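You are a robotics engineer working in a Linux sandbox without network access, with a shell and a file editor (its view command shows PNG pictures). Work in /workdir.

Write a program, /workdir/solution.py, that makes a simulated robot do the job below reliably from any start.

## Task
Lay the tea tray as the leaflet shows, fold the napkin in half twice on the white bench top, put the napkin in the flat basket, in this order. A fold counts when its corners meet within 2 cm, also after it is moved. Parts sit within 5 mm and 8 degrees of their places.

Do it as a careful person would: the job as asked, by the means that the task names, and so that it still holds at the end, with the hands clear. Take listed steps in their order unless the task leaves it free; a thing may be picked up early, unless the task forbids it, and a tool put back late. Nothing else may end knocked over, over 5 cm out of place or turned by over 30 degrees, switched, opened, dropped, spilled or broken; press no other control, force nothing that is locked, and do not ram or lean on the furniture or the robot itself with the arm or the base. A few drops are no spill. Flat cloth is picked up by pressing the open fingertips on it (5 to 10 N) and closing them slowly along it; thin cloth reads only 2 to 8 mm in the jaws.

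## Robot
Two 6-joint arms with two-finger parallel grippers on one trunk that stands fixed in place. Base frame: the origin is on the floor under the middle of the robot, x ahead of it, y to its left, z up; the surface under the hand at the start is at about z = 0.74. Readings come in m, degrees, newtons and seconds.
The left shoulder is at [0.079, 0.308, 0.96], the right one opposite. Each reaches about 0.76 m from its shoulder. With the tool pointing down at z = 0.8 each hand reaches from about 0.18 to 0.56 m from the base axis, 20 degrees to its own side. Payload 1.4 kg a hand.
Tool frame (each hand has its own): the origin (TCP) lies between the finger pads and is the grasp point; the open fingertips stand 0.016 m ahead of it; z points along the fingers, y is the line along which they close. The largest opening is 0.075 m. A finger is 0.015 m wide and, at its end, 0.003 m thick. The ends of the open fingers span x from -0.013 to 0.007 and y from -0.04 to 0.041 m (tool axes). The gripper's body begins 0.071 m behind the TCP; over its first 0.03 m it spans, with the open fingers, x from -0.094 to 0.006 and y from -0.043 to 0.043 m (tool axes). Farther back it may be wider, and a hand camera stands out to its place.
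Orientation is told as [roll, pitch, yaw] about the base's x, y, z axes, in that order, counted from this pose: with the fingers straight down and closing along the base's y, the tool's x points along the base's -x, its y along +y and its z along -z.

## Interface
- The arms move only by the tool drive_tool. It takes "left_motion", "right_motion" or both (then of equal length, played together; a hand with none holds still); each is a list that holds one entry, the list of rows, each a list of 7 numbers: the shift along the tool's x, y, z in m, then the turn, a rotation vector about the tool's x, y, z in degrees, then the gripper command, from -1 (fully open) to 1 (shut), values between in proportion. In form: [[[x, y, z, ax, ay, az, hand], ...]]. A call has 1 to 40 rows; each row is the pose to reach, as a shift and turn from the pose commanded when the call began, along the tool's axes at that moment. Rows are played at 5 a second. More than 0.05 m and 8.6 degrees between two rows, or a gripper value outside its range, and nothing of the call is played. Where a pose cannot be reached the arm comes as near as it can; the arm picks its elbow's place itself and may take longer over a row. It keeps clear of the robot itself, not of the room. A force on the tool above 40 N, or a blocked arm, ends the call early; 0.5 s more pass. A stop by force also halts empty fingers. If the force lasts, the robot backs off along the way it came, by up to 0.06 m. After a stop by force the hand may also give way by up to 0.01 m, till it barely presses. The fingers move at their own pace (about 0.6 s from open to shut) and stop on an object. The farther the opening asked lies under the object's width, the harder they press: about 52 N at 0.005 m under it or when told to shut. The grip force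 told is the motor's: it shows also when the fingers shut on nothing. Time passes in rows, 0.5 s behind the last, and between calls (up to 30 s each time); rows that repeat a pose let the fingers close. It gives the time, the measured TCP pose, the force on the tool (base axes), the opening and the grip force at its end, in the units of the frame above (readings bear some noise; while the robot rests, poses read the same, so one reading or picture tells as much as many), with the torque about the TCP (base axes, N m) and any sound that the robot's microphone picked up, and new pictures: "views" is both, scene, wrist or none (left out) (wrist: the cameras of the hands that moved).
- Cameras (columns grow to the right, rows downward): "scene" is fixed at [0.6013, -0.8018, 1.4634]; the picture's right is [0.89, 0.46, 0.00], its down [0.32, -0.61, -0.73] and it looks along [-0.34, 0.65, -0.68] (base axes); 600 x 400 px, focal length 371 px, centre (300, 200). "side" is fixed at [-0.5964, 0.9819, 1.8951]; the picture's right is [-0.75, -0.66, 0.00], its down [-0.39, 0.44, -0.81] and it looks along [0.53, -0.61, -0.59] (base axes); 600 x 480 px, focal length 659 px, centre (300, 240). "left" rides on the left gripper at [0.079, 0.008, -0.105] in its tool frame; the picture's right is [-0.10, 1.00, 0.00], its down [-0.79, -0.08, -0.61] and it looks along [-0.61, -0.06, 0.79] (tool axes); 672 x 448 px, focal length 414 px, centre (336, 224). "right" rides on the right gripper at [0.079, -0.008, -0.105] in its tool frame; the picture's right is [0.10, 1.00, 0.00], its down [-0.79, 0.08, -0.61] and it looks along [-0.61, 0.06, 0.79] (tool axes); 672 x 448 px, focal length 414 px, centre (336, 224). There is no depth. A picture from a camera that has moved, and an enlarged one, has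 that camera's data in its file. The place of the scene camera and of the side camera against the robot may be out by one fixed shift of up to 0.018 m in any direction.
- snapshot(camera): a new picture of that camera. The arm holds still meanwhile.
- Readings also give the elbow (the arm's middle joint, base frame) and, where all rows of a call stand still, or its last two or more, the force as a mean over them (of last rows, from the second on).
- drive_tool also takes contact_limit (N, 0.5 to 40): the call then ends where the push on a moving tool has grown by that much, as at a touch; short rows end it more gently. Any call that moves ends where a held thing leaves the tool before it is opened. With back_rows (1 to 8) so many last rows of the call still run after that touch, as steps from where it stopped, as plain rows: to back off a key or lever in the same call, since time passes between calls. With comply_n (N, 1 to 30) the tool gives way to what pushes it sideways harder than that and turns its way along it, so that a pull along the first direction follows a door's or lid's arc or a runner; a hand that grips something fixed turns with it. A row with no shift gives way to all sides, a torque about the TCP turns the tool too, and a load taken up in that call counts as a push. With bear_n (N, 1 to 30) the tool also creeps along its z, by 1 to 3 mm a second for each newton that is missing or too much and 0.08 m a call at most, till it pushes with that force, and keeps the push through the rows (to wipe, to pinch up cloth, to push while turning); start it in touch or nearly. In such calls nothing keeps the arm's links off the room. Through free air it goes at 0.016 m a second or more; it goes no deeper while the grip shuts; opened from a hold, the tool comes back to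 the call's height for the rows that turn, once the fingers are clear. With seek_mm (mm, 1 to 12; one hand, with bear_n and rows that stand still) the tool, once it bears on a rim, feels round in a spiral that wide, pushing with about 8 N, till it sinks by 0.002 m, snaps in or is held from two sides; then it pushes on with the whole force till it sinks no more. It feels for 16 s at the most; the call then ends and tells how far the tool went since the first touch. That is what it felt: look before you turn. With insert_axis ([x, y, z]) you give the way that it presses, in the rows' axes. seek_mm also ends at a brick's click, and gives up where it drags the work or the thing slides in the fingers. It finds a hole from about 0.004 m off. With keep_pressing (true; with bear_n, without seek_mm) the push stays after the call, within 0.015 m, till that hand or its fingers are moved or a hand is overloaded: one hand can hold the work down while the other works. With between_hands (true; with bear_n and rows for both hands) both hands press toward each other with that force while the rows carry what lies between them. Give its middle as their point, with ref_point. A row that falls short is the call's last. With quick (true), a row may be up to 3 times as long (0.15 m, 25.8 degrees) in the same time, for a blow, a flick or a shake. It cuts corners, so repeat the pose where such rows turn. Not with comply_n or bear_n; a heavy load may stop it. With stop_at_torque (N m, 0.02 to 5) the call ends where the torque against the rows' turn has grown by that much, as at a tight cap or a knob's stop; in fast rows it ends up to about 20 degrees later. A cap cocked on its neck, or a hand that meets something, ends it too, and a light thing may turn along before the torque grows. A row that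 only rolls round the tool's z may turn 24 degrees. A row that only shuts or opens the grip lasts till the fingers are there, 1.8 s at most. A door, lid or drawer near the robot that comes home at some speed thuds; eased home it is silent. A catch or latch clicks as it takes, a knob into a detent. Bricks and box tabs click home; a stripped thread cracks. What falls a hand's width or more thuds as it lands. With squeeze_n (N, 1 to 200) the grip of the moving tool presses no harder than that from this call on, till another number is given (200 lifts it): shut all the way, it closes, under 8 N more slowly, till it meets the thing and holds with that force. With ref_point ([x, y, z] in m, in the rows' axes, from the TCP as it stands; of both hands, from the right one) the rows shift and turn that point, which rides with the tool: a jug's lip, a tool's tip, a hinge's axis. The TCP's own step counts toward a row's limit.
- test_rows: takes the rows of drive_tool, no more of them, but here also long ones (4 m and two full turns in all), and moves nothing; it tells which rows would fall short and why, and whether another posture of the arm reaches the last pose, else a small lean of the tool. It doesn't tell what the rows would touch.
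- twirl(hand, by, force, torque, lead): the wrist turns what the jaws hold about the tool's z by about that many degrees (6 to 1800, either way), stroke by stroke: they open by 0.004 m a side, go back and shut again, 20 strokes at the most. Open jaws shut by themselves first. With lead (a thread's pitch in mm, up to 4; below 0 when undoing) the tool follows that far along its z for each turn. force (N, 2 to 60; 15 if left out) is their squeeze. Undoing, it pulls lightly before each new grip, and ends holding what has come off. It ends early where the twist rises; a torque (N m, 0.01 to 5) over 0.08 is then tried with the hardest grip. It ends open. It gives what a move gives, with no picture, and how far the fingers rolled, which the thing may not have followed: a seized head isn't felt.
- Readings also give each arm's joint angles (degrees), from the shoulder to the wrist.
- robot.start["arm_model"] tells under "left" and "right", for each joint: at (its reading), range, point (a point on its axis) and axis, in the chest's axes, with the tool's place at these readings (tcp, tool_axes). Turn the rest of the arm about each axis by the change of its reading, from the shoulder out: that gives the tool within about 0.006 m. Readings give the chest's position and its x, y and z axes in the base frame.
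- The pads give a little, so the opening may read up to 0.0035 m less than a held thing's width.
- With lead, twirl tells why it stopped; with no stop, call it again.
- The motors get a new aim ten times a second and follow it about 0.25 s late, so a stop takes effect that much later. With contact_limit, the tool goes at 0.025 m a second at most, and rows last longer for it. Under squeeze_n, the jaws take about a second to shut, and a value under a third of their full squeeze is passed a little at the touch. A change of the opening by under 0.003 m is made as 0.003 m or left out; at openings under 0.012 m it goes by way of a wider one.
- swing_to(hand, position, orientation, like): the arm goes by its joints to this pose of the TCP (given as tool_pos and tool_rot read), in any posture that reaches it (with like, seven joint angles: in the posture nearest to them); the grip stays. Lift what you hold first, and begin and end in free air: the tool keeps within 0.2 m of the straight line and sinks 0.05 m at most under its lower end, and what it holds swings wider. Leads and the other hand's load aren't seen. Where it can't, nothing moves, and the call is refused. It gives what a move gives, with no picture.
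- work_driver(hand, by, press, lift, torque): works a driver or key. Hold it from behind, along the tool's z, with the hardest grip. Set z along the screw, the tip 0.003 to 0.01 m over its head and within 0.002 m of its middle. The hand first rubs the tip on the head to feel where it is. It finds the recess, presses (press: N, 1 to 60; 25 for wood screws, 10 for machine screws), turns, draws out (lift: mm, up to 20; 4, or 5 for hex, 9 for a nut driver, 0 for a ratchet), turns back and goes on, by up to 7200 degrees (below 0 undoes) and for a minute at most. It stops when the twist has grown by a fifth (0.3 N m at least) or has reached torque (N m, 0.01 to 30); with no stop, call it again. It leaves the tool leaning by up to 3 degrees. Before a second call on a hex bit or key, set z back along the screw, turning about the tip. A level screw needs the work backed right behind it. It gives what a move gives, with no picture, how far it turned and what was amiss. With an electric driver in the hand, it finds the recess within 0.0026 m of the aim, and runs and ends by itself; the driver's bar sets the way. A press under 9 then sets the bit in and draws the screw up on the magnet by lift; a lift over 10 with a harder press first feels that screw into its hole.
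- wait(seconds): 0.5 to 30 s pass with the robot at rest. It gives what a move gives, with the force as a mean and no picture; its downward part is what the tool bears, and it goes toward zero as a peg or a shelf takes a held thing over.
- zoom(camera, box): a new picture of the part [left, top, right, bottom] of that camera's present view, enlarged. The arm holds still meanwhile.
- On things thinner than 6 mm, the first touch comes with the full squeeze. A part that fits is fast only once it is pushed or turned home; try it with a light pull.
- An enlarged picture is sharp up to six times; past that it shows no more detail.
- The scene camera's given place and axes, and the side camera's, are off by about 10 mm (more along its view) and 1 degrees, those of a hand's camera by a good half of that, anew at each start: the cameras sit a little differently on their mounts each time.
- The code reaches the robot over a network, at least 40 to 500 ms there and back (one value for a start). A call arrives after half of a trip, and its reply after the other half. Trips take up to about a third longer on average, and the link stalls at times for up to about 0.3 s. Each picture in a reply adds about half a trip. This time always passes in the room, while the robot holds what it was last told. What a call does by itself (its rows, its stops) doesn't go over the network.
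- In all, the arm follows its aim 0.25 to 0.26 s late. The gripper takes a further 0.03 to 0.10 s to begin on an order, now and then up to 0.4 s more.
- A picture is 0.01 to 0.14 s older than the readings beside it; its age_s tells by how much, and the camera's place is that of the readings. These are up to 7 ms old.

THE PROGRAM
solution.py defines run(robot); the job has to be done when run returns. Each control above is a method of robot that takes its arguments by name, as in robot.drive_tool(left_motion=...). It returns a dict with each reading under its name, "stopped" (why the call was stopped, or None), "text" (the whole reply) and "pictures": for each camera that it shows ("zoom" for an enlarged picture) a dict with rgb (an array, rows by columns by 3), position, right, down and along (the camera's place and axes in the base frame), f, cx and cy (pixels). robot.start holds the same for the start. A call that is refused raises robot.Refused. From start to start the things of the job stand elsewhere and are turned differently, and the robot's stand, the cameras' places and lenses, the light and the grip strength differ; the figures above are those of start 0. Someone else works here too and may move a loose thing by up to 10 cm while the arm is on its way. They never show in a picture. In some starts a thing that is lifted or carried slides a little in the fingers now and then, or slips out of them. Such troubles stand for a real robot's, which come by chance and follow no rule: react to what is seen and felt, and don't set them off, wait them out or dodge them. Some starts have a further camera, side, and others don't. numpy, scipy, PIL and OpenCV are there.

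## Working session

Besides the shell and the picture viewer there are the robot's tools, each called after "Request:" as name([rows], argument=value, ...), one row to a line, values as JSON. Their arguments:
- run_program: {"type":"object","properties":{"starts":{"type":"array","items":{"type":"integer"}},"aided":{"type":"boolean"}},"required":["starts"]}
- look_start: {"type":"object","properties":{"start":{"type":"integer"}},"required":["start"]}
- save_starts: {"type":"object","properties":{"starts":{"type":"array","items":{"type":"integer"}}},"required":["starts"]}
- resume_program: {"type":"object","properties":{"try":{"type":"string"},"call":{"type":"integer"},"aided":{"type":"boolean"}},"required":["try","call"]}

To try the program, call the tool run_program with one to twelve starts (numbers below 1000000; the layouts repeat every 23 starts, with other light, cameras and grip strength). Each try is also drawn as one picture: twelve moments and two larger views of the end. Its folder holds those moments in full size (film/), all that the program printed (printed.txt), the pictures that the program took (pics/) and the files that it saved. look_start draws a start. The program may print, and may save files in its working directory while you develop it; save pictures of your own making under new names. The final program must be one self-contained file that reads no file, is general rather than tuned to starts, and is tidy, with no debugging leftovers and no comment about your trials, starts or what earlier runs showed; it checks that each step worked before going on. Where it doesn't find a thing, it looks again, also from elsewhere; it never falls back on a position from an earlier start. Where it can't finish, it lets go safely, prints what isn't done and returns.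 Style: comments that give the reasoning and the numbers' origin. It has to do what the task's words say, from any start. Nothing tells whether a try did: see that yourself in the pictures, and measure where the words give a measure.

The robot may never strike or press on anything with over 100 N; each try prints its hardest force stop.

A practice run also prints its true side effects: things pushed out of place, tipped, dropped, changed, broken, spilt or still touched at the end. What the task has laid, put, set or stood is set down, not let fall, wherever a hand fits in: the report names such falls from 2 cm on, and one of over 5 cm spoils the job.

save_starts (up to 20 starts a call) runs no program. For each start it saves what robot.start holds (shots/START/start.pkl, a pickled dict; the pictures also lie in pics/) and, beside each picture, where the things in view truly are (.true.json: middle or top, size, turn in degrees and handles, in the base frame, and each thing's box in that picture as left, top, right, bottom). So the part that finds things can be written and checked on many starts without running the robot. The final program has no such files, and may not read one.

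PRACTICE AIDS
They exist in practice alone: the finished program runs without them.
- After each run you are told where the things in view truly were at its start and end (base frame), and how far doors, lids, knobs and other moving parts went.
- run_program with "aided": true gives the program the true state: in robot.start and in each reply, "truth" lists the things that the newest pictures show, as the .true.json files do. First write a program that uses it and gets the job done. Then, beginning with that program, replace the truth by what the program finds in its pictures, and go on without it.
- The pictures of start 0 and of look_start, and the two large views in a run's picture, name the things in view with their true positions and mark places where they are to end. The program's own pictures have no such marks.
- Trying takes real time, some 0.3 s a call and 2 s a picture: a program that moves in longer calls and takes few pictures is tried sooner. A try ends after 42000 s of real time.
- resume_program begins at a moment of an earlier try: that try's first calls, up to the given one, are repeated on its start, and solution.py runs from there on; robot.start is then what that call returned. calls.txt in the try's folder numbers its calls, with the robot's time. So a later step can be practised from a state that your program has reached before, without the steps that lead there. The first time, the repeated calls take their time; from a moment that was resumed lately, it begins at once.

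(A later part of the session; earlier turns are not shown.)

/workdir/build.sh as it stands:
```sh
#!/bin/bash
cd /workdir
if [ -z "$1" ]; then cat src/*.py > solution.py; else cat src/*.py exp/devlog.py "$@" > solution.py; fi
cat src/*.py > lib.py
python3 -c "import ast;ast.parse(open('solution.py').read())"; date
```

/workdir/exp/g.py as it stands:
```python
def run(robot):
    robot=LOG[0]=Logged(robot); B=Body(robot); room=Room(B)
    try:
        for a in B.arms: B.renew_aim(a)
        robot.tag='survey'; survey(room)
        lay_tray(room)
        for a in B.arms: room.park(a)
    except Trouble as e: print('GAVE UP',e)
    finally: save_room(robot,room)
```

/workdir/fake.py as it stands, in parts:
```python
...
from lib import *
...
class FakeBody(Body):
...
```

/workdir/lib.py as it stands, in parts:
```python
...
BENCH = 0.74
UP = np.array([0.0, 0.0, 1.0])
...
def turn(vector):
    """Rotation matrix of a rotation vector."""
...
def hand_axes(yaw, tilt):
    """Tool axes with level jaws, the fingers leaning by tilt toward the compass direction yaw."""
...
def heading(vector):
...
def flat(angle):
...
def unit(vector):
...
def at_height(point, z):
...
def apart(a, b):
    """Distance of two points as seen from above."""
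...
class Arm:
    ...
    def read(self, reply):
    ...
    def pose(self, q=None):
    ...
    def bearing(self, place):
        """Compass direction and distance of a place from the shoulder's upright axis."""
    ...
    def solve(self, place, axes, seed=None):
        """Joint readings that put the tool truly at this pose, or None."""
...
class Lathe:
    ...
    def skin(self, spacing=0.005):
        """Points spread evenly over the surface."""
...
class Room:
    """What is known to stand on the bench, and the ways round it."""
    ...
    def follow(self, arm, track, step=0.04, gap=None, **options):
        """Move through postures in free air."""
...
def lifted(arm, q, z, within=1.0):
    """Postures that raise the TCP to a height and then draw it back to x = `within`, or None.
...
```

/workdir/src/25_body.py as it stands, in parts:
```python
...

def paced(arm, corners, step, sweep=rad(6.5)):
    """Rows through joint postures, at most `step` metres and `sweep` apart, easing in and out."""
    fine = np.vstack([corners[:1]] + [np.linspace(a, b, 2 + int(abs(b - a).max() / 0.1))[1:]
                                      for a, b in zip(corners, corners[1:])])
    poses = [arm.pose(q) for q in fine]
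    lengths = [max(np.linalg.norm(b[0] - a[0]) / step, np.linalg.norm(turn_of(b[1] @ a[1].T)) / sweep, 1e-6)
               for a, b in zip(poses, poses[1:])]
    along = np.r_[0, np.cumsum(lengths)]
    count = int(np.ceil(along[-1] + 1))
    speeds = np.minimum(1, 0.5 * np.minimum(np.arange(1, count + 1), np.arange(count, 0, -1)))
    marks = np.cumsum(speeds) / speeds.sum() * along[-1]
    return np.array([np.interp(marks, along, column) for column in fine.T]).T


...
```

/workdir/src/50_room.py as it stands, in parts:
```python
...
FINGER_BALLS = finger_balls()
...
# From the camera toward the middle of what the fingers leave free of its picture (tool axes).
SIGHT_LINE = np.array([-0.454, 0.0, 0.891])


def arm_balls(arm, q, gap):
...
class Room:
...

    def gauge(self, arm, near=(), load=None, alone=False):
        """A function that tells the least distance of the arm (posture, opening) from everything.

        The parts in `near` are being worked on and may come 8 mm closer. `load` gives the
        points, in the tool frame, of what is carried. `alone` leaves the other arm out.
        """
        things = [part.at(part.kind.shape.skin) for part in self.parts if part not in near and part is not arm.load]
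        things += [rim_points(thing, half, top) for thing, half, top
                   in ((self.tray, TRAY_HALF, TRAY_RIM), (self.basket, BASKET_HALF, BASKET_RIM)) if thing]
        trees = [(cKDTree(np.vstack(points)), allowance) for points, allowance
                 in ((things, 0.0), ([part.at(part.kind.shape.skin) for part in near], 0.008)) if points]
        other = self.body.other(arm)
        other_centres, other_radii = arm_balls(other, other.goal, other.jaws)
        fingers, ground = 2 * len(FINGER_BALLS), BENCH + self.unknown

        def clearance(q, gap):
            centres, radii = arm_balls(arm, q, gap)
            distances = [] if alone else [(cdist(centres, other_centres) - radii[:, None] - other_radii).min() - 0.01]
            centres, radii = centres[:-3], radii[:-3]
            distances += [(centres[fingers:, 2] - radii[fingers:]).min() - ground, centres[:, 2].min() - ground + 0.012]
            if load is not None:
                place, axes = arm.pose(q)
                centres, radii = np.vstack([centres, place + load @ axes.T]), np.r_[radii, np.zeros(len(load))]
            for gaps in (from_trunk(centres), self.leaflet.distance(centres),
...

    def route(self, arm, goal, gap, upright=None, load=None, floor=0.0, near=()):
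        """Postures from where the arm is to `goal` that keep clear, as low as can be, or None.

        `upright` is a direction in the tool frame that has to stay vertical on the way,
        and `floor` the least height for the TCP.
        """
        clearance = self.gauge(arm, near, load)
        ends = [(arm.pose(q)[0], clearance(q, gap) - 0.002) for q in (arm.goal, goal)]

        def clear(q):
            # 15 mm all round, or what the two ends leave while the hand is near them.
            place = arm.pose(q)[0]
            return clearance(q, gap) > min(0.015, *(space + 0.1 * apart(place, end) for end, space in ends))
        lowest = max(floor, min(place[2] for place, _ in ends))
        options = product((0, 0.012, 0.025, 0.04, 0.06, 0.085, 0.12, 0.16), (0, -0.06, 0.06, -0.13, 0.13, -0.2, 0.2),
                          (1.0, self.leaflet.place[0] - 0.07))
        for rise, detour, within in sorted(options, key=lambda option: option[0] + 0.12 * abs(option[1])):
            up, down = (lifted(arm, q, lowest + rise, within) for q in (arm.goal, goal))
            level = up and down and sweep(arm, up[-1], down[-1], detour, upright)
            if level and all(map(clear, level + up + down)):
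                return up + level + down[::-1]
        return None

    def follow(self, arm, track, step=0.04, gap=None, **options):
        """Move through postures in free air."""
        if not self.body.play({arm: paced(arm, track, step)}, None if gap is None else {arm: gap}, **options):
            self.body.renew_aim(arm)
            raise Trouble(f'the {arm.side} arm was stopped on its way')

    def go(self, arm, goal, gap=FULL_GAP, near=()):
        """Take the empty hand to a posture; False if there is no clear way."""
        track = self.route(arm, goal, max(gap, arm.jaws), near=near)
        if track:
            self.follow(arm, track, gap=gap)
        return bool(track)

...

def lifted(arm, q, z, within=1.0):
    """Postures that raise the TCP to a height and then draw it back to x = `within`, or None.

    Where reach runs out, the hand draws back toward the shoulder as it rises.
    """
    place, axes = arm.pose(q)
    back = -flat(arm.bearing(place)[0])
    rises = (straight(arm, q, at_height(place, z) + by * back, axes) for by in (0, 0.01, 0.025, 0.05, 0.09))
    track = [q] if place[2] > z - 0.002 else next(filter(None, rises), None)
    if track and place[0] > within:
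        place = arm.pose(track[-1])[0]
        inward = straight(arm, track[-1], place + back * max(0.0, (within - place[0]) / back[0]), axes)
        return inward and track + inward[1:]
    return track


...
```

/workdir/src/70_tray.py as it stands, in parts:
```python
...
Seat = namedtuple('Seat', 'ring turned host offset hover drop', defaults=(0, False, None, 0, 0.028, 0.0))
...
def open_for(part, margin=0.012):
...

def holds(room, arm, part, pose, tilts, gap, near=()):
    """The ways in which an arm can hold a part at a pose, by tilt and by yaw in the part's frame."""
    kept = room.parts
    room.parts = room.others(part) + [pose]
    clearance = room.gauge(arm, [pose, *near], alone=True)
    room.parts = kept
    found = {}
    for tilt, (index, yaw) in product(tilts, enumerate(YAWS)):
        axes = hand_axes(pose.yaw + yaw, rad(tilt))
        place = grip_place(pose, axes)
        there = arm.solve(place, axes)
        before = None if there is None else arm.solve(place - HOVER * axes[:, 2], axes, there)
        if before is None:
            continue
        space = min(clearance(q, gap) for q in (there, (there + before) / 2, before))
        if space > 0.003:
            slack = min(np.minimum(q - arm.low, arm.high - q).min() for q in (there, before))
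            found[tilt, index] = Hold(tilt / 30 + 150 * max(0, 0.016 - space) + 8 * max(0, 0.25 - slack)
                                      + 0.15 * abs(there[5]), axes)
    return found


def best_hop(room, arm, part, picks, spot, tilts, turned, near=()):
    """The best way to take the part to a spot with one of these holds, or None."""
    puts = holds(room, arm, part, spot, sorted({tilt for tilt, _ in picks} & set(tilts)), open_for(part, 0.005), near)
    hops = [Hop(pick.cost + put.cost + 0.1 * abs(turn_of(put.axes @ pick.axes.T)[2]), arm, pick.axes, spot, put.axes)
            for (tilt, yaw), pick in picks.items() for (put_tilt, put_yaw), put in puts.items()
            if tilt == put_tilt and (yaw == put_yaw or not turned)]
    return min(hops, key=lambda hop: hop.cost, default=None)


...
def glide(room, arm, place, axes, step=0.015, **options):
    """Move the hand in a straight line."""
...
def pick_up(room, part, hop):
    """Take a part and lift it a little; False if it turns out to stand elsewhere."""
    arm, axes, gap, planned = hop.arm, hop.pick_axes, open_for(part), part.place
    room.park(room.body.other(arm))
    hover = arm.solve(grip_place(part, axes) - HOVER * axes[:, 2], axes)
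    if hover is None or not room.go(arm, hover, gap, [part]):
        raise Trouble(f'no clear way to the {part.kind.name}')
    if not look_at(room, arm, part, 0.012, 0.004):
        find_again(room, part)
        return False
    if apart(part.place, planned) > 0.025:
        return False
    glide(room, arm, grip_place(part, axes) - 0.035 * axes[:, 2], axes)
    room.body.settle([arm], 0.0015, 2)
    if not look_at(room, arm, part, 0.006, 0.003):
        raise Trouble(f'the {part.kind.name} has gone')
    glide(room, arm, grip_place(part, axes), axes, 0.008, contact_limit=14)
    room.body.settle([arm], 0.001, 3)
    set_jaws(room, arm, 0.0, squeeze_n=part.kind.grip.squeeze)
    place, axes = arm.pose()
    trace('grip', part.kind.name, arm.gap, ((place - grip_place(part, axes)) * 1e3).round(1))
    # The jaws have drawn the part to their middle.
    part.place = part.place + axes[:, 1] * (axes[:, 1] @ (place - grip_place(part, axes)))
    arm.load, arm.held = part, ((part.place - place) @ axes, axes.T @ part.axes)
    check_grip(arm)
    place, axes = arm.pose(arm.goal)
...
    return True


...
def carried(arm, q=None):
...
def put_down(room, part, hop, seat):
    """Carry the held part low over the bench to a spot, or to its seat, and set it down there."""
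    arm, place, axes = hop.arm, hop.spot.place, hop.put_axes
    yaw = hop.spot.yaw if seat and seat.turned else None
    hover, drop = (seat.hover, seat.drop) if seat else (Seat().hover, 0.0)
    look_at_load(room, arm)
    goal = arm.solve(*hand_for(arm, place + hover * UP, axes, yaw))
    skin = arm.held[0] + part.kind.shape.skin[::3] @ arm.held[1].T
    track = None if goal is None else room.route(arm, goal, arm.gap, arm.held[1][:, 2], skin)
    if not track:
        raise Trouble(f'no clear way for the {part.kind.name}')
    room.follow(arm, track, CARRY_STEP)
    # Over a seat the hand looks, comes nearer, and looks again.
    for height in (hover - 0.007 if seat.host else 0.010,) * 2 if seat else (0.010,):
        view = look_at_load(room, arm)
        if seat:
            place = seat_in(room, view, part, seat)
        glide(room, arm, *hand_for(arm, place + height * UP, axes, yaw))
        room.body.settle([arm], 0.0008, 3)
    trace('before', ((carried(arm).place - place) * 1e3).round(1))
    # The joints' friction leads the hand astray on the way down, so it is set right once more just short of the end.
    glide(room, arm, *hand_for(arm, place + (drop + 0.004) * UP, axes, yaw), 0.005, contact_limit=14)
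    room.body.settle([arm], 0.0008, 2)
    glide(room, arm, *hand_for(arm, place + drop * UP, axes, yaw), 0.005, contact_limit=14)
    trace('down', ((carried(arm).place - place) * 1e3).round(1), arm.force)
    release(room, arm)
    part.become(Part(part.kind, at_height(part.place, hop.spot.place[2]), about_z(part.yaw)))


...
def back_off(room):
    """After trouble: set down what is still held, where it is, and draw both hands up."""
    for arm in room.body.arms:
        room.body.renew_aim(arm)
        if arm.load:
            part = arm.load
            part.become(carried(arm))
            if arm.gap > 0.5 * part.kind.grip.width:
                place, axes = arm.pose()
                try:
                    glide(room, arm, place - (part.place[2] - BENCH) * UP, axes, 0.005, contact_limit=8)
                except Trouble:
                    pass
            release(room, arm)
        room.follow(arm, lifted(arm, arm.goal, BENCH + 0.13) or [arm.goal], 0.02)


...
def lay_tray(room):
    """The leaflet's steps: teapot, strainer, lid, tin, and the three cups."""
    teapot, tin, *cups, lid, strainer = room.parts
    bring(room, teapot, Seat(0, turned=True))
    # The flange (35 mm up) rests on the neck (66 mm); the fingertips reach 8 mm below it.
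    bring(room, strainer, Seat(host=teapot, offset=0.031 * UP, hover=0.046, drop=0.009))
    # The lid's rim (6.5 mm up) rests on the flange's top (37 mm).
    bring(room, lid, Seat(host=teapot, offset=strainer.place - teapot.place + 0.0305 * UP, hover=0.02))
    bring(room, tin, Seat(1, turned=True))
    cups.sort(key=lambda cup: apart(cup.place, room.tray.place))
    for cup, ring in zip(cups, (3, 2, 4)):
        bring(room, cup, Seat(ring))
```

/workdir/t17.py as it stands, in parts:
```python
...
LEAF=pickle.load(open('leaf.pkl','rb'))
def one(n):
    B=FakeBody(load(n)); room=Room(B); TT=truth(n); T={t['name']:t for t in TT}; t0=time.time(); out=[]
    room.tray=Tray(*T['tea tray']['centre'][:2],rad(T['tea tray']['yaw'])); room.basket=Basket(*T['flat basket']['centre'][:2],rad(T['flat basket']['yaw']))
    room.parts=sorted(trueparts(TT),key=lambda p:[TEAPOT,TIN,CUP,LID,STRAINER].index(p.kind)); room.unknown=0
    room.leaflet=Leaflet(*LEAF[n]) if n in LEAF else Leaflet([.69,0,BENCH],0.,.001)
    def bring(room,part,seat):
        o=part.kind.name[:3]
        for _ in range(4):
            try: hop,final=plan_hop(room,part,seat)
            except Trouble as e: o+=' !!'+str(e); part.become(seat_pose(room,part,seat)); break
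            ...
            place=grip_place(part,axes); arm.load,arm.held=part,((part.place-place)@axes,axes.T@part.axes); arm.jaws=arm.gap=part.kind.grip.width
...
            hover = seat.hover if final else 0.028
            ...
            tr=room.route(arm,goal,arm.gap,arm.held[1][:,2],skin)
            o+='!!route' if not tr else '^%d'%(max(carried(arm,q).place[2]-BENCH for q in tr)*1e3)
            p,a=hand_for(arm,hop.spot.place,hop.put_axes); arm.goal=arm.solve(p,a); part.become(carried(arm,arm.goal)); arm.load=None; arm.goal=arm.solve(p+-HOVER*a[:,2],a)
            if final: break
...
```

```bash
cd /workdir && time python3 t17.py
```

```text
0 tea L2.3^35 | str R1.1^27 L0.6^88 | lid R1.1^68 L1.1^113 | tin L1.0^88 | cup L1.6^87 | cup R0.5^28 L0.7^88 | cup R2.2^35 37s
1 tea L3.1^39 | str R2.1^87 L0.7^88 | lid R1.1^28 L1.1^113 | tin L1.1^68 | cup L2.2^112 | cup R2.1^28 L0.6^88 | cup R2.2^35 36s
2 tea L2.0^35 | str R1.0^27 L0.7^87 | lid R1.3^28 L1.1^113 | tin L4.3^27 L0.7^35 | cup L3.2^27 L0.5^40 | cup R2.1^28 L0.7^88 | cup R3.0^27 L0.5^35 39s
3 tea L1.0^35 | str R2.8^27 L0.6^88 | lid R1.3^28 L1.1^113 | tin L0.7^88 | cup L0.6^112 | cup R1.5^28 L0.7^88 | cup R2.7^27 L0.5^35 39s
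4 tea L2.4^35 | str R2.1^27 L0.6^88 | lid R1.1^28 L1.1^113 | tin L0.8^36 | cup L3.6^27 L0.5^40 | cup R2.1^27 L0.7^88 | cup R1.5^35 34s
5 tea L2.3^35 | str R0.6^28 L0.7^88 | lid R4.3^27 L1.1^112 | tin L1.2^67 | cup L2.6^27 L0.5^40 | cup R2.1^28 L0.7^88 | cup R1.6^35 35s
6 tea L1.2^40 | str R1.1^39 L0.7^88 | lid L3.5^27 L1.1^113 | tin L1.0^35 | cup L1.5^35 | cup R2.1^27 L0.6^35 | cup R0.5^27 L0.6^67 32smultiprocessing.pool.RemoteTraceback: 
"""
Traceback (most recent call last):
  File "/workdir/t17.py", line 29, in one
    lib.bring=bring; lay_tray(room)
                     ~~~~~~~~^^^^^^
  File "/workdir/lib.py", line 1615, in lay_tray
    bring(room, teapot, Seat(0, turned=True))
    ~~~~~^^^^^^^^^^^^^^^^^^^^^^^^^^^^^^^^^^^^
  File "/workdir/t17.py", line 23, in bring
    tr=room.route(arm,goal,arm.gap,arm.held[1][:,2],skin)
  File "/workdir/lib.py", line 1094, in route
    ends = [(arm.pose(q)[0], clearance(q, gap) - 0.002) for q in (arm.goal, goal)]
                             ~~~~~~~~~^^^^^^^^
  File "/workdir/lib.py", line 1072, in clearance
    centres, radii = arm_balls(arm, q, gap)
                     ~~~~~~~~~^^^^^^^^^^^^^
  File "/workdir/lib.py", line 1028, in arm_balls
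    place, axes, joints = arm.true_chain(q)
                          ~~~~~~~~~~~~~~^^^
  File "/workdir/lib.py", line 159, in true_chain
    place, axes, points, _ = self.chain(q + self.offset + self.give(q + self.offset))
                                        ~~^~~~~~~~~~~~~
TypeError: unsupported operand type(s) for +: 'NoneType' and 'float'
"""

The above exception was the direct cause of the following exception:

Traceback (most recent call last):
  File "/workdir/t17.py", line 33, in <module>
    for o in Pool(2).imap(one,list(map(int,sys.argv[1:])) or range(23)): print(o)
             ~~~~~~~~~~~~^^^^^^^^^^^^^^^^^^^^^^^^^^^^^^^^^^^^^^^^^^^^^^
TypeError: unsupported operand type(s) for +: 'NoneType' and 'float'

real	2m23.785s
user	4m44.179s
sys	0m0.107s
```

```bash
cd /workdir && python3 - <<'E'
p='src/70_tray.py'; s=open(p).read()
def rep(a,b,n=1):
    global s
    assert s.count(a)>=1,(a,s.count(a))
    s=s.replace(a,b)
rep("""    place, axes = arm.pose(arm.goal)
    glide(room, arm, place + 0.028 * unit(UP - 0.2 * axes[:, 2]), axes, 0.012)
""","""    room.follow(arm, lifted(arm, arm.goal, place[2] + Seat().hover) or [arm.goal], 0.012)
""")
rep("""    cups.sort(key=lambda cup: apart(cup.place, room.tray.place))
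    for cup, ring in zip(cups, (3, 2, 4)):
""","""    # From the left to the right, so that no cup has to be carried over another.
    cups.sort(key=lambda cup: -cup.place[1])
    for cup, ring in zip(cups, sorted((2, 3, 4), key=lambda ring: -room.tray.ring(ring)[1])):
""")
open(p,'w').write(s)
p='t17.py'; s=open(p).read()
rep("arm.goal=arm.solve(place+0.028*unit(UP+-.2*axes[:,2]),axes)","arm.goal=lifted(arm,arm.solve(place,axes),place[2]+.028)[-1]")
open(p,'w').write(s)
E
./build.sh exp/g.py;  time python3 t17.py
```

```text
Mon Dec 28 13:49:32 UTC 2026
0 tea L2.3^35 | str R1.1^27 L0.6^88 | lid R1.1^68 L1.1^113 | tin L1.0^88 | cup L1.6^112 | cup R2.2^35 | cup R2.2^35 31s
1 tea L3.1^40 | str R2.1^87 L0.7^88 | lid R1.1^28 L1.1^113 | tin L1.1^68 | cup L2.1^112 | cup R2.1^28 L0.5^40 | cup R2.2^35 32s
2 tea L2.0^35 | str R1.0^28 L0.7^87 | lid R1.3^28 L1.1^113 | tin L4.3^27 L0.7^35 | cup L3.2^27 L0.6^40 | cup R2.1^28 L0.6^35 | cup R3.0^27 L0.5^35 33s
3 tea L1.0^35 | str R2.8^27 L0.6^88 | lid R1.3^28 L1.1^113 | tin L0.7^88 | cup L0.6^112 | cup R1.5^28 L0.5^40 | cup R2.7^27 L0.5^35 32s
4 tea L2.4^35 | str R2.1^27 L0.6^88 | lid R1.1^28 L1.1^113 | tin L0.8^36 | cup L3.6^27 L0.5^35 | cup R2.1^40 | cup R1.5^35 27s
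5 tea L2.3^35 | str R0.6^28 L0.7^88 | lid R4.3^28 L1.1^112 | tin L1.2^67 | cup L2.6^27 L0.5^35 | cup R2.1^27 L0.5^40 | cup R1.6^35 30s
6 tea L1.2^40 | str R1.1^39 L0.7^88 | lid L3.5^27 L1.1^113 | tin L1.0^35 | cup L1.6^35 | cup R2.1^27 L0.6^36 | cup R0.5^27 L0.6^35 30s
7 tea L2.9^87 | str R1.6^52 L0.6^88 | lid R1.3^28 L1.1^113 | tin L1.3^87 | cup L0.4^112 | cup R2.2^35 | cup R1.7^35 31s
8 tea L1.2^35 | str R1.6^67 L0.7^87 | lid R1.1^53 L1.1^113 | tin L2.1^35 | cup L0.6^40 | cup R0.6^28 L0.6^35 | cup R0.6^28 L0.6^35 31s
9 tea L2.4^35 | str R1.8^88 | lid R2.4^113 | tin L0.6^40 | cup R2.6^27 L0.5^112 | cup R2.2^113 | cup R2.7^27 L0.5^112 34s
10 tea L1.0^35 | str R0.5^28 L0.7^88 | lid R2.4^27 L1.1^113 | tin L3.4^27 L1.1^35 | cup L0.6^68 | cup R1.0^27 L0.5^40 | cup R2.6^27 L0.5^36 34s
11 tea L1.2^40 | str R1.2^87 L0.7^87 | lid R1.0^28 L1.1^113 | tin L3.8^36 | cup L2.6^27 L0.6^35 | cup R3.2^27 L0.6^35 | cup R1.1^28 L0.6^35 33smultiprocessing.pool.RemoteTraceback: 
"""
Traceback (most recent call last):
  File "/workdir/t17.py", line 29, in one
    lib.bring=bring; lay_tray(room)
                     ~~~~~~~~^^^^^^
  File "/workdir/lib.py", line 1623, in lay_tray
    bring(room, cup, Seat(ring))
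    ~~~~~^^^^^^^^^^^^^^^^^^^^^^^
  File "/workdir/t17.py", line 23, in bring
    tr=room.route(arm,goal,arm.gap,arm.held[1][:,2],skin)
  File "/workdir/lib.py", line 1094, in route
    ends = [(arm.pose(q)[0], clearance(q, gap) - 0.002) for q in (arm.goal, goal)]
                             ~~~~~~~~~^^^^^^^^
  File "/workdir/lib.py", line 1072, in clearance
    centres, radii = arm_balls(arm, q, gap)
                     ~~~~~~~~~^^^^^^^^^^^^^
  File "/workdir/lib.py", line 1028, in arm_balls
    place, axes, joints = arm.true_chain(q)
                          ~~~~~~~~~~~~~~^^^
  File "/workdir/lib.py", line 159, in true_chain
    place, axes, points, _ = self.chain(q + self.offset + self.give(q + self.offset))
                                        ~~^~~~~~~~~~~~~
TypeError: unsupported operand type(s) for +: 'NoneType' and 'float'
"""

The above exception was the direct cause of the following exception:

Traceback (most recent call last):
  File "/workdir/t17.py", line 33, in <module>
    for o in Pool(2).imap(one,list(map(int,sys.argv[1:])) or range(23)): print(o)
             ~~~~~~~~~~~~^^^^^^^^^^^^^^^^^^^^^^^^^^^^^^^^^^^^^^^^^^^^^^
TypeError: unsupported operand type(s) for +: 'NoneType' and 'float'

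real	3m35.993s
user	7m8.626s
sys	0m0.133s
```

```bash
cd /workdir && python3 - <<'E'
p='src/50_room.py'; s=open(p).read()
def rep(a,b,n=1):
    global s
    assert s.count(a)>=1,(a,s.count(a))
    s=s.replace(a,b)
a=s.index("    def route("); b=s.index("    def follow(")
s=s[:a]+'''    def route(self, arm, goal, gap, near=()):
        """Postures from where the arm is to `goal` that keep clear, or None.

        A part may slip from the fingers, so it stays upright and as low as it can: each 25 mm
        above its lower end counts as much as going the way once more.
        """
        clearance = self.gauge(arm, near)
        ends = [(arm.pose(q)[0], clearance(q, gap) - 0.002) for q in (arm.goal, goal)]

        def clear(q):
            # 15 mm all round, or what the two ends leave while the hand is near them.
            return q is not None and clearance(q, gap) > min(
                0.015, *(space + 0.1 * apart(arm.pose(q)[0], end) for end, space in ends))
        best, least = None, np.inf
        for bow in (0, 0.04, -0.04, 0.08, -0.08, 0.13, -0.13, 0.2, -0.2):
            stations = sweep(arm, arm.goal, goal, bow)
            places = np.array([place for place, _, _ in stations])
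            steps = np.linalg.norm(np.gradient(places, axis=0), axis=1) + 1e-3
            rises, cost = [], steps.sum()
            for step, (place, axes, seed) in zip(steps, stations):
                if cost < least:
                    rises.append(next((rise for rise in RISES if clear(drawn_in(arm, place + rise * UP, axes, seed))), np.inf))
                    cost += step * rises[-1] / (0.025 if arm.load else 0.2)
            if cost < least:
                track = over_rises(arm, stations, rises, goal)
                if track and all(map(clear, track)):
                    best, least = track, cost
        return best

'''+s[b:]
a=s.index("def lifted("); 
s=s[:a]+'''def drawn_in(arm, place, axes, seed):
    """The posture for a pose; where reach runs out, the hand draws back toward the shoulder. None if that fails."""
    back = -flat(arm.bearing(place)[0])
    postures = (arm.solve(place + by * back, axes, seed) for by in (0, 0.008, 0.02, 0.04, 0.07, 0.11))
    return next((q for q in postures if q is not None), None)


def lifted(arm, q, z):
    """Postures that raise the TCP to a height, as far as it will go."""
    (place, axes), track = arm.pose(q), [q]
    for height in np.linspace(place[2], z, int((z - place[2]) / 0.015) + 2)[1:] if z > place[2] + 0.002 else ():
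        higher = drawn_in(arm, at_height(place, height), axes, track[-1])
        track += [] if higher is None else [higher]
    return track


def sweep(arm, start, end, bow):
    """Stations (place, axes, posture near it) on the joints' way, bowed aside in a half ellipse that deep."""
    p, far = arm.pose(start)[0], arm.pose(end)[0]
    aside = flat(heading(far - p) + np.pi / 2)
    count = int(max((np.linalg.norm(far - p) + 2 * abs(bow)) / 0.02, abs(end - start).max() / 0.12)) + 3
    stations = []
    for angle in np.linspace(0, np.pi, count):
        q = start + (end - start) * (angle / np.pi + (1 - np.cos(angle)) / 2) / 2
        place, axes = arm.pose(q)
        if arm.load:
            place, axes = at_height(place, min(p[2], far[2])), turn(np.cross(axes @ arm.held[1][:, 2], UP)) @ axes
        stations.append((place + bow * np.sin(angle) * aside, axes, q))
    return stations


def over_rises(arm, stations, rises, goal):
    """A track, in steps of 0.06 rad at most, that passes each station and its neighbours that high up, or None."""
    index = np.arange(len(rises))
    heights = np.array([place[2] for place, _, _ in stations]) + rises
    heights[[0, -1]] = np.maximum(heights[[0, -1]], [arm.pose(q)[0][2] for q in (arm.goal, goal)])
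    if arm.load or max(rises) > 0:
        heights = (heights - 0.025 * np.maximum(abs(index - index[:, None]) - 1, 0)).max(axis=1)
    corners = [drawn_in(arm, at_height(place, z), axes, seed) for (place, axes, seed), z in zip(stations, heights)]
    if any(q is None for q in corners):
        return None
    return filled(lifted(arm, arm.goal, heights[0]) + corners[1:-1] + lifted(arm, goal, heights[-1])[::-1], 0.06)
'''
rep("def gauge(self, arm, near=(), load=None, alone=False):","def gauge(self, arm, near=(), alone=False):")
rep("""        The parts in `near` are being worked on and may come 8 mm closer. `load` gives the
        points, in the tool frame, of what is carried. `alone` leaves the other arm out.
""","""        The parts in `near` are being worked on and may come 8 mm closer. `alone` leaves the other arm out.
""")
rep("""        fingers, ground = 2 * len(FINGER_BALLS), BENCH + self.unknown
""","""        fingers, ground = 2 * len(FINGER_BALLS), BENCH + self.unknown
        load = arm.load and arm.held[0] + arm.load.kind.shape.skin[::3] @ arm.held[1].T
""")
rep("self.route(arm, goal, max(gap, arm.jaws), near=near)","self.route(arm, goal, max(gap, arm.jaws), near)")
rep("""SIGHT_LINE = np.array([-0.454, 0.0, 0.891])
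""","""SIGHT_LINE = np.array([-0.454, 0.0, 0.891])
RISES = (0, 0.008, 0.016, 0.028, 0.042, 0.06, 0.085, 0.12, 0.16)
""")
open(p,'w').write(s)
p='src/25_body.py'; s=open(p).read()
rep('''    fine = np.vstack([corners[:1]] + [np.linspace(a, b, 2 + int(abs(b - a).max() / 0.1))[1:]
                                      for a, b in zip(corners, corners[1:])])
''','''    fine = np.array(filled(corners, 0.1))
''')
rep('''def paced(''','''def filled(corners, step):
    """Joint postures with more put between them, so that no joint turns by over `step` at once."""
    return [corners[0]] + [q for a, b in zip(corners, corners[1:])
                           for q in np.linspace(a, b, 2 + int(abs(b - a).max() / step))[1:]]


def paced(''')
open(p,'w').write(s)
p='src/70_tray.py'; s=open(p).read()
rep("""    skin = arm.held[0] + part.kind.shape.skin[::3] @ arm.held[1].T
    track = None if goal is None else room.route(arm, goal, arm.gap, arm.held[1][:, 2], skin)
""","""    track = None if goal is None else room.route(arm, goal, arm.gap)
""")
rep(" or [arm.goal], 0.012)",", 0.012)"); rep(" or [arm.goal], 0.02)",", 0.02)")
rep("def holds(room, arm, part, pose, tilts, gap, near=()):\n    \"\"\"The ways in which an arm can hold a part at a pose, by tilt and by yaw in the part's frame.\"\"\"",
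    "def holds(room, arm, part, pose, tilts, gap, near=(), rise=0.0):\n    \"\"\"The ways in which an arm can hold a part at a pose and `rise` above it, by tilt and yaw in the part's frame.\"\"\"")
rep("        if before is None:\n            continue","        if before is None or rise and arm.solve(place + rise * UP, axes, there) is None:\n            continue")
rep("open_for(part, 0.005), near)","open_for(part, 0.005), near, 0.05)")
open(p,'w').write(s)
p='t17.py'; s=open(p).read()
rep("tr=room.route(arm,goal,arm.gap,arm.held[1][:,2],skin)","t1=time.time(); tr=room.route(arm,goal,arm.gap); t1=time.time()-t1")
rep("'^%d'%(max(carried(arm,q).place[2]-BENCH for q in tr)*1e3)","hi(arm,tr)+('(%ds)'%t1 if t1>2.5 else '')")
rep("def one(n):","def hi(arm,tr):\n    P=np.array([carried(arm,q).place for q in tr]); d=np.linalg.norm(np.diff(P[:,:2],axis=0),axis=1)\n    return '^%d'%((P[:,2].max()-BENCH)*1e3)+('/%d'%(d[P[1:,2]>BENCH+.052].sum()*100) if P[:,2].max()>BENCH+.052 else '')\ndef one(n):")
open(p,'w').write(s)
E
./build.sh exp/g.py;  time python3 t17.py
```

```text
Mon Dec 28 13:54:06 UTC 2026
0 tea L2.3^36 | str R1.1^28 L0.6^88/13 | lid R1.1^44 L1.1^113/15 | tin L1.0^36 | cup L1.6^36 | cup R2.2^36 | cup R2.2^35 35s
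1 tea L3.1^36 | str R2.1^44 L0.7^88/10 | lid R1.1^28 L1.1^113/10 | tin L1.1^36 | cup L2.1^36 | cup R2.1^28 L0.5^36 | cup R2.2^36 37s
2 tea L2.0^36 | str R1.0^28 L0.7^88/9 | lid R1.3^28 L1.1^113/10(3s) | tin L4.3^28 L0.7^36 | cup L3.2^35 L0.6^35 | cup R2.1^28 L0.6^35 | cup R3.0^28 L0.5^35 46s
3 tea L1.0^36 | str R2.8^28 L0.6^88/10 | lid R1.3^36 L1.1^113/10 | tin L0.7^88/19 | cup L0.6^36 | cup R1.5^28 L0.5^44 | cup R2.7^28 L0.5^35 41s
4 tea L2.4^36 | str R2.1^28 L0.6^88/10 | lid R1.1^28 L1.1^113/14 | tin L0.8^36 | cup L3.6^28 L0.5^36 | cup R2.1^36(3s) | cup R1.5^36 38s
5 tea L2.3^36 | str R0.6^28 L0.7^88/10 | lid R4.3^28 L1.1^113/11 | tin L1.2^36 | cup L2.6^28 L0.5^35 | cup R2.1^28 L0.5^36 | cup R1.6^36 38s
6 tea L1.2^36 | str R1.1^43 L0.7^88/10 | lid L3.5^28 L1.1^113/10 | tin L1.0^36 | cup L1.6^35 | cup R2.1^28 L0.6^36 | cup R0.5^43 L0.6^36 33s
7 tea L2.9^44 | str R1.6^36 L0.6^88/11 | lid R1.3^28 L1.1^113/10 | tin L1.3^36 | cup L0.4^36 | cup R2.2^36 | cup R1.7^35 34s
8 tea L1.2^36 | str R1.6^28 L0.7^88/9 | lid R1.1^44 L1.1^113/14 | tin L2.1^36 | cup L0.6^36 | cup R0.6^28 L0.6^36 | cup R0.6^43 L0.6^36 36smultiprocessing.pool.RemoteTraceback: 
"""
Traceback (most recent call last):
  File "/workdir/t17.py", line 32, in one
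    lib.bring=bring; lay_tray(room)
                     ~~~~~~~~^^^^^^
  File "/workdir/lib.py", line 1631, in lay_tray
    bring(room, teapot, Seat(0, turned=True))
    ~~~~~^^^^^^^^^^^^^^^^^^^^^^^^^^^^^^^^^^^^
  File "/workdir/t17.py", line 20, in bring
    arm=hop.arm; o+=' '+(show(hop).replace(' ','') if V else arm.side[0].upper()+'%.1f'%hop.cost); room.park(B.other(arm)); axes=hop.pick_axes
                                                                                                   ~~~~~~~~~^^^^^^^^^^^^^^
  File "/workdir/lib.py", line 1139, in park
    raise Trouble(f'no way to take the {arm.side} arm aside')
lib.Trouble: no way to take the right arm aside
"""

The above exception was the direct cause of the following exception:

Traceback (most recent call last):
  File "/workdir/t17.py", line 36, in <module>
    for o in Pool(2).imap(one,list(map(int,sys.argv[1:])) or range(23)): print(o)
             ~~~~~~~~~~~~^^^^^^^^^^^^^^^^^^^^^^^^^^^^^^^^^^^^^^^^^^^^^^
lib.Trouble: no way to take the right arm aside

real	3m8.495s
user	6m12.456s
sys	0m0.153s
```

```bash
cd /workdir && cat > t22.py <<'E'
from fake import *
import lib
lib.trace=lambda *a: None
B=FakeBody(load(9)); room=Room(B); room.unknown=0
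arm=B.right; print(arm.pose()[0],B.left.pose()[0],np.degrees(arm.q).round(),np.degrees(B.left.q).round())
goal = arm.solve(np.array([0.22, 0.55 * arm.sign, 1.02]), hand_axes(0.9 * arm.sign, 0.3)); print(np.degrees(goal).round())
c=room.gauge(arm)
for st in sweep(arm,arm.goal,goal,0):
    q=drawn_in(arm,*st); print(st[0].round(3),None if q is None else round(c(q,.075),3))
E
python3 t22.py
```

```text
[ 0.31010236 -0.24528256  1.02905884] [0.29735573 0.4062145  0.95339226] [10.  6. 86. 87. 90. 10.] [-20.   6. 104.  70.  91. -20.]
[-58.  -1.  95.  68.  88.  -6.]
[ 0.31  -0.245  1.029] None
[ 0.313 -0.255  1.028] None
[ 0.317 -0.268  1.028] 0.114
[ 0.32  -0.284  1.027] 0.112
[ 0.323 -0.302  1.026] 0.109
[ 0.325 -0.323  1.025] 0.108
[ 0.325 -0.345  1.024] 0.109
[ 0.322 -0.369  1.024] 0.107
[ 0.318 -0.394  1.023] 0.107
[ 0.311 -0.418  1.022] 0.108
[ 0.302 -0.442  1.021] 0.11
[ 0.291 -0.465  1.021] 0.111
[ 0.279 -0.485  1.021] 0.112
[ 0.266 -0.503  1.02 ] 0.114
[ 0.253 -0.519  1.02 ] 0.115
[ 0.24  -0.532  1.02 ] 0.116
[ 0.229 -0.542  1.02 ] 0.117
[ 0.22 -0.55  1.02] 0.118
```

```bash
cd /workdir && python3 - <<'E'
p='src/50_room.py'; s=open(p).read()
a="""    back = -flat(arm.bearing(place)[0])
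    postures = ("""
assert a in s
s=s.replace(a,"""    there = arm.pose(seed)
    if np.allclose(there[0], place, atol=1e-4) and np.allclose(there[1], axes, atol=1e-3):
        return seed
"""+a)
open(p,'w').write(s)
E
./build.sh exp/g.py;  time python3 t17.py $(seq 9 22) | sed -e 's/\[[^]]*\]//g'
```

```text
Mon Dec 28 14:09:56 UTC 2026
9 tea L2.4^36 | str R1.8^87/12(2s) | lid R2.4^112/12(4s) | tin L0.6^70/4 | cup R2.6^28 L0.5^36(3s) | cup R2.2^88/13(6s) | cup R2.7^28 L0.5^112/11 44s
10 tea L1.0^36 | str R0.5^28 L0.7^88/10 | lid R2.4^35 L1.1^113/15 | tin L3.4^28 L1.1^36 | cup L0.6^36 | cup R1.0^28 L0.5^36 | cup R2.6^28 L0.5^36 38s
11 tea L1.2^36 | str R1.2^44 L0.7^88/9 | lid R1.0^28 L1.1^113/10 | tin L3.8^36 | cup L2.6^28 L0.6^35 | cup R3.2^28 L0.6^35 | cup R1.1^28 L0.6^35 36s
12 tea L2.3^36 | str R0.7^28 L0.6^88/9 | lid R1.5^28 L1.1^113/11 | tin L3.0^36 | cup L0.9^36 | cup R1.6^28 L0.5^36 | cup R2.7^28 L0.5^36 37s
13 tea L1.1^36 | str R1.6^28 L0.7^88/11 | lid R1.1^44 L1.1^113/11 | tin L1.1^87/8 | cup L0.9^36 | cup R0.6^36 L0.6^36 | cup R3.2^28 L0.5^36 36s
14 tea L1.3^36 | str R2.7^28 L0.6^88/10 | lid R2.3^28 L1.1^113/11 | tin L1.8^36 | cup L0.5^36 | cup R0.6^28 L0.5^36 | cup R1.7^35 32s
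15 tea L1.1^36 | str R0.6^43 L0.7^88/10 | lid R4.2^28 L1.1^112/11 | tin L2.9^28 L1.1^36 | cup L0.5^36 | cup R1.0^44 L0.6^36 | cup R2.1^28 L0.5^35 38s
16 tea L1.0^36 | str R0.5^28 L0.6^88/9 | lid R2.4^70/11 L1.1^112/15 | tin L1.0^70/7 | cup L0.5^36 | cup R2.1^36(3s) | cup R1.4^36 34s
17 tea L2.3^36 | str R2.6^28 L0.6^87/10 | lid R4.9^28 L1.0^113/11 | tin L2.7^35 | cup L2.1^36 | cup R1.6^36 | cup R2.2^35 30s
18 tea L2.2^36 | str R1.6^44 L0.7^88/10 | lid !!no hand can get hold of the lid | tin L0.7^36 | cup L2.6^28 L0.5^36 | cup R1.6^35 | cup R3.2^28 L0.5^36 28s
19 tea L2.1^36 | str R3.8^28 L0.6^88/10 | lid R5.6^70/21 L1.1^113/11 | tin L4.3^28 L0.6^36 | cup L0.7^36 | cup R0.7^28 L0.5^36 | cup R2.1^36 37s
20 tea L2.3^36 | str R2.5^88/11 | lid R3.7^28 L1.0^113/11 | tin L0.7^36 | cup L2.2^36 | cup R1.6^36 | cup R0.7^35 27s
21 tea L2.4^36 | str R1.6^28 L0.6^88/10 | lid R1.1^44 L1.1^113/10 | tin L0.6^88/9 | cup L0.9^36 | cup R2.1^28 L0.5^36 | cup R2.2^35 35s
22 tea L2.4^36 | str R1.6^28 L0.6^88/10 | lid R4.3^28 L1.1^113/11 | tin L1.0^36 | cup L2.6^28 L0.5^36 | cup R2.6^28 L0.5^36 | cup R1.1^35 35s
real	4m12.230s
user	8m12.908s
sys	0m0.124s
```

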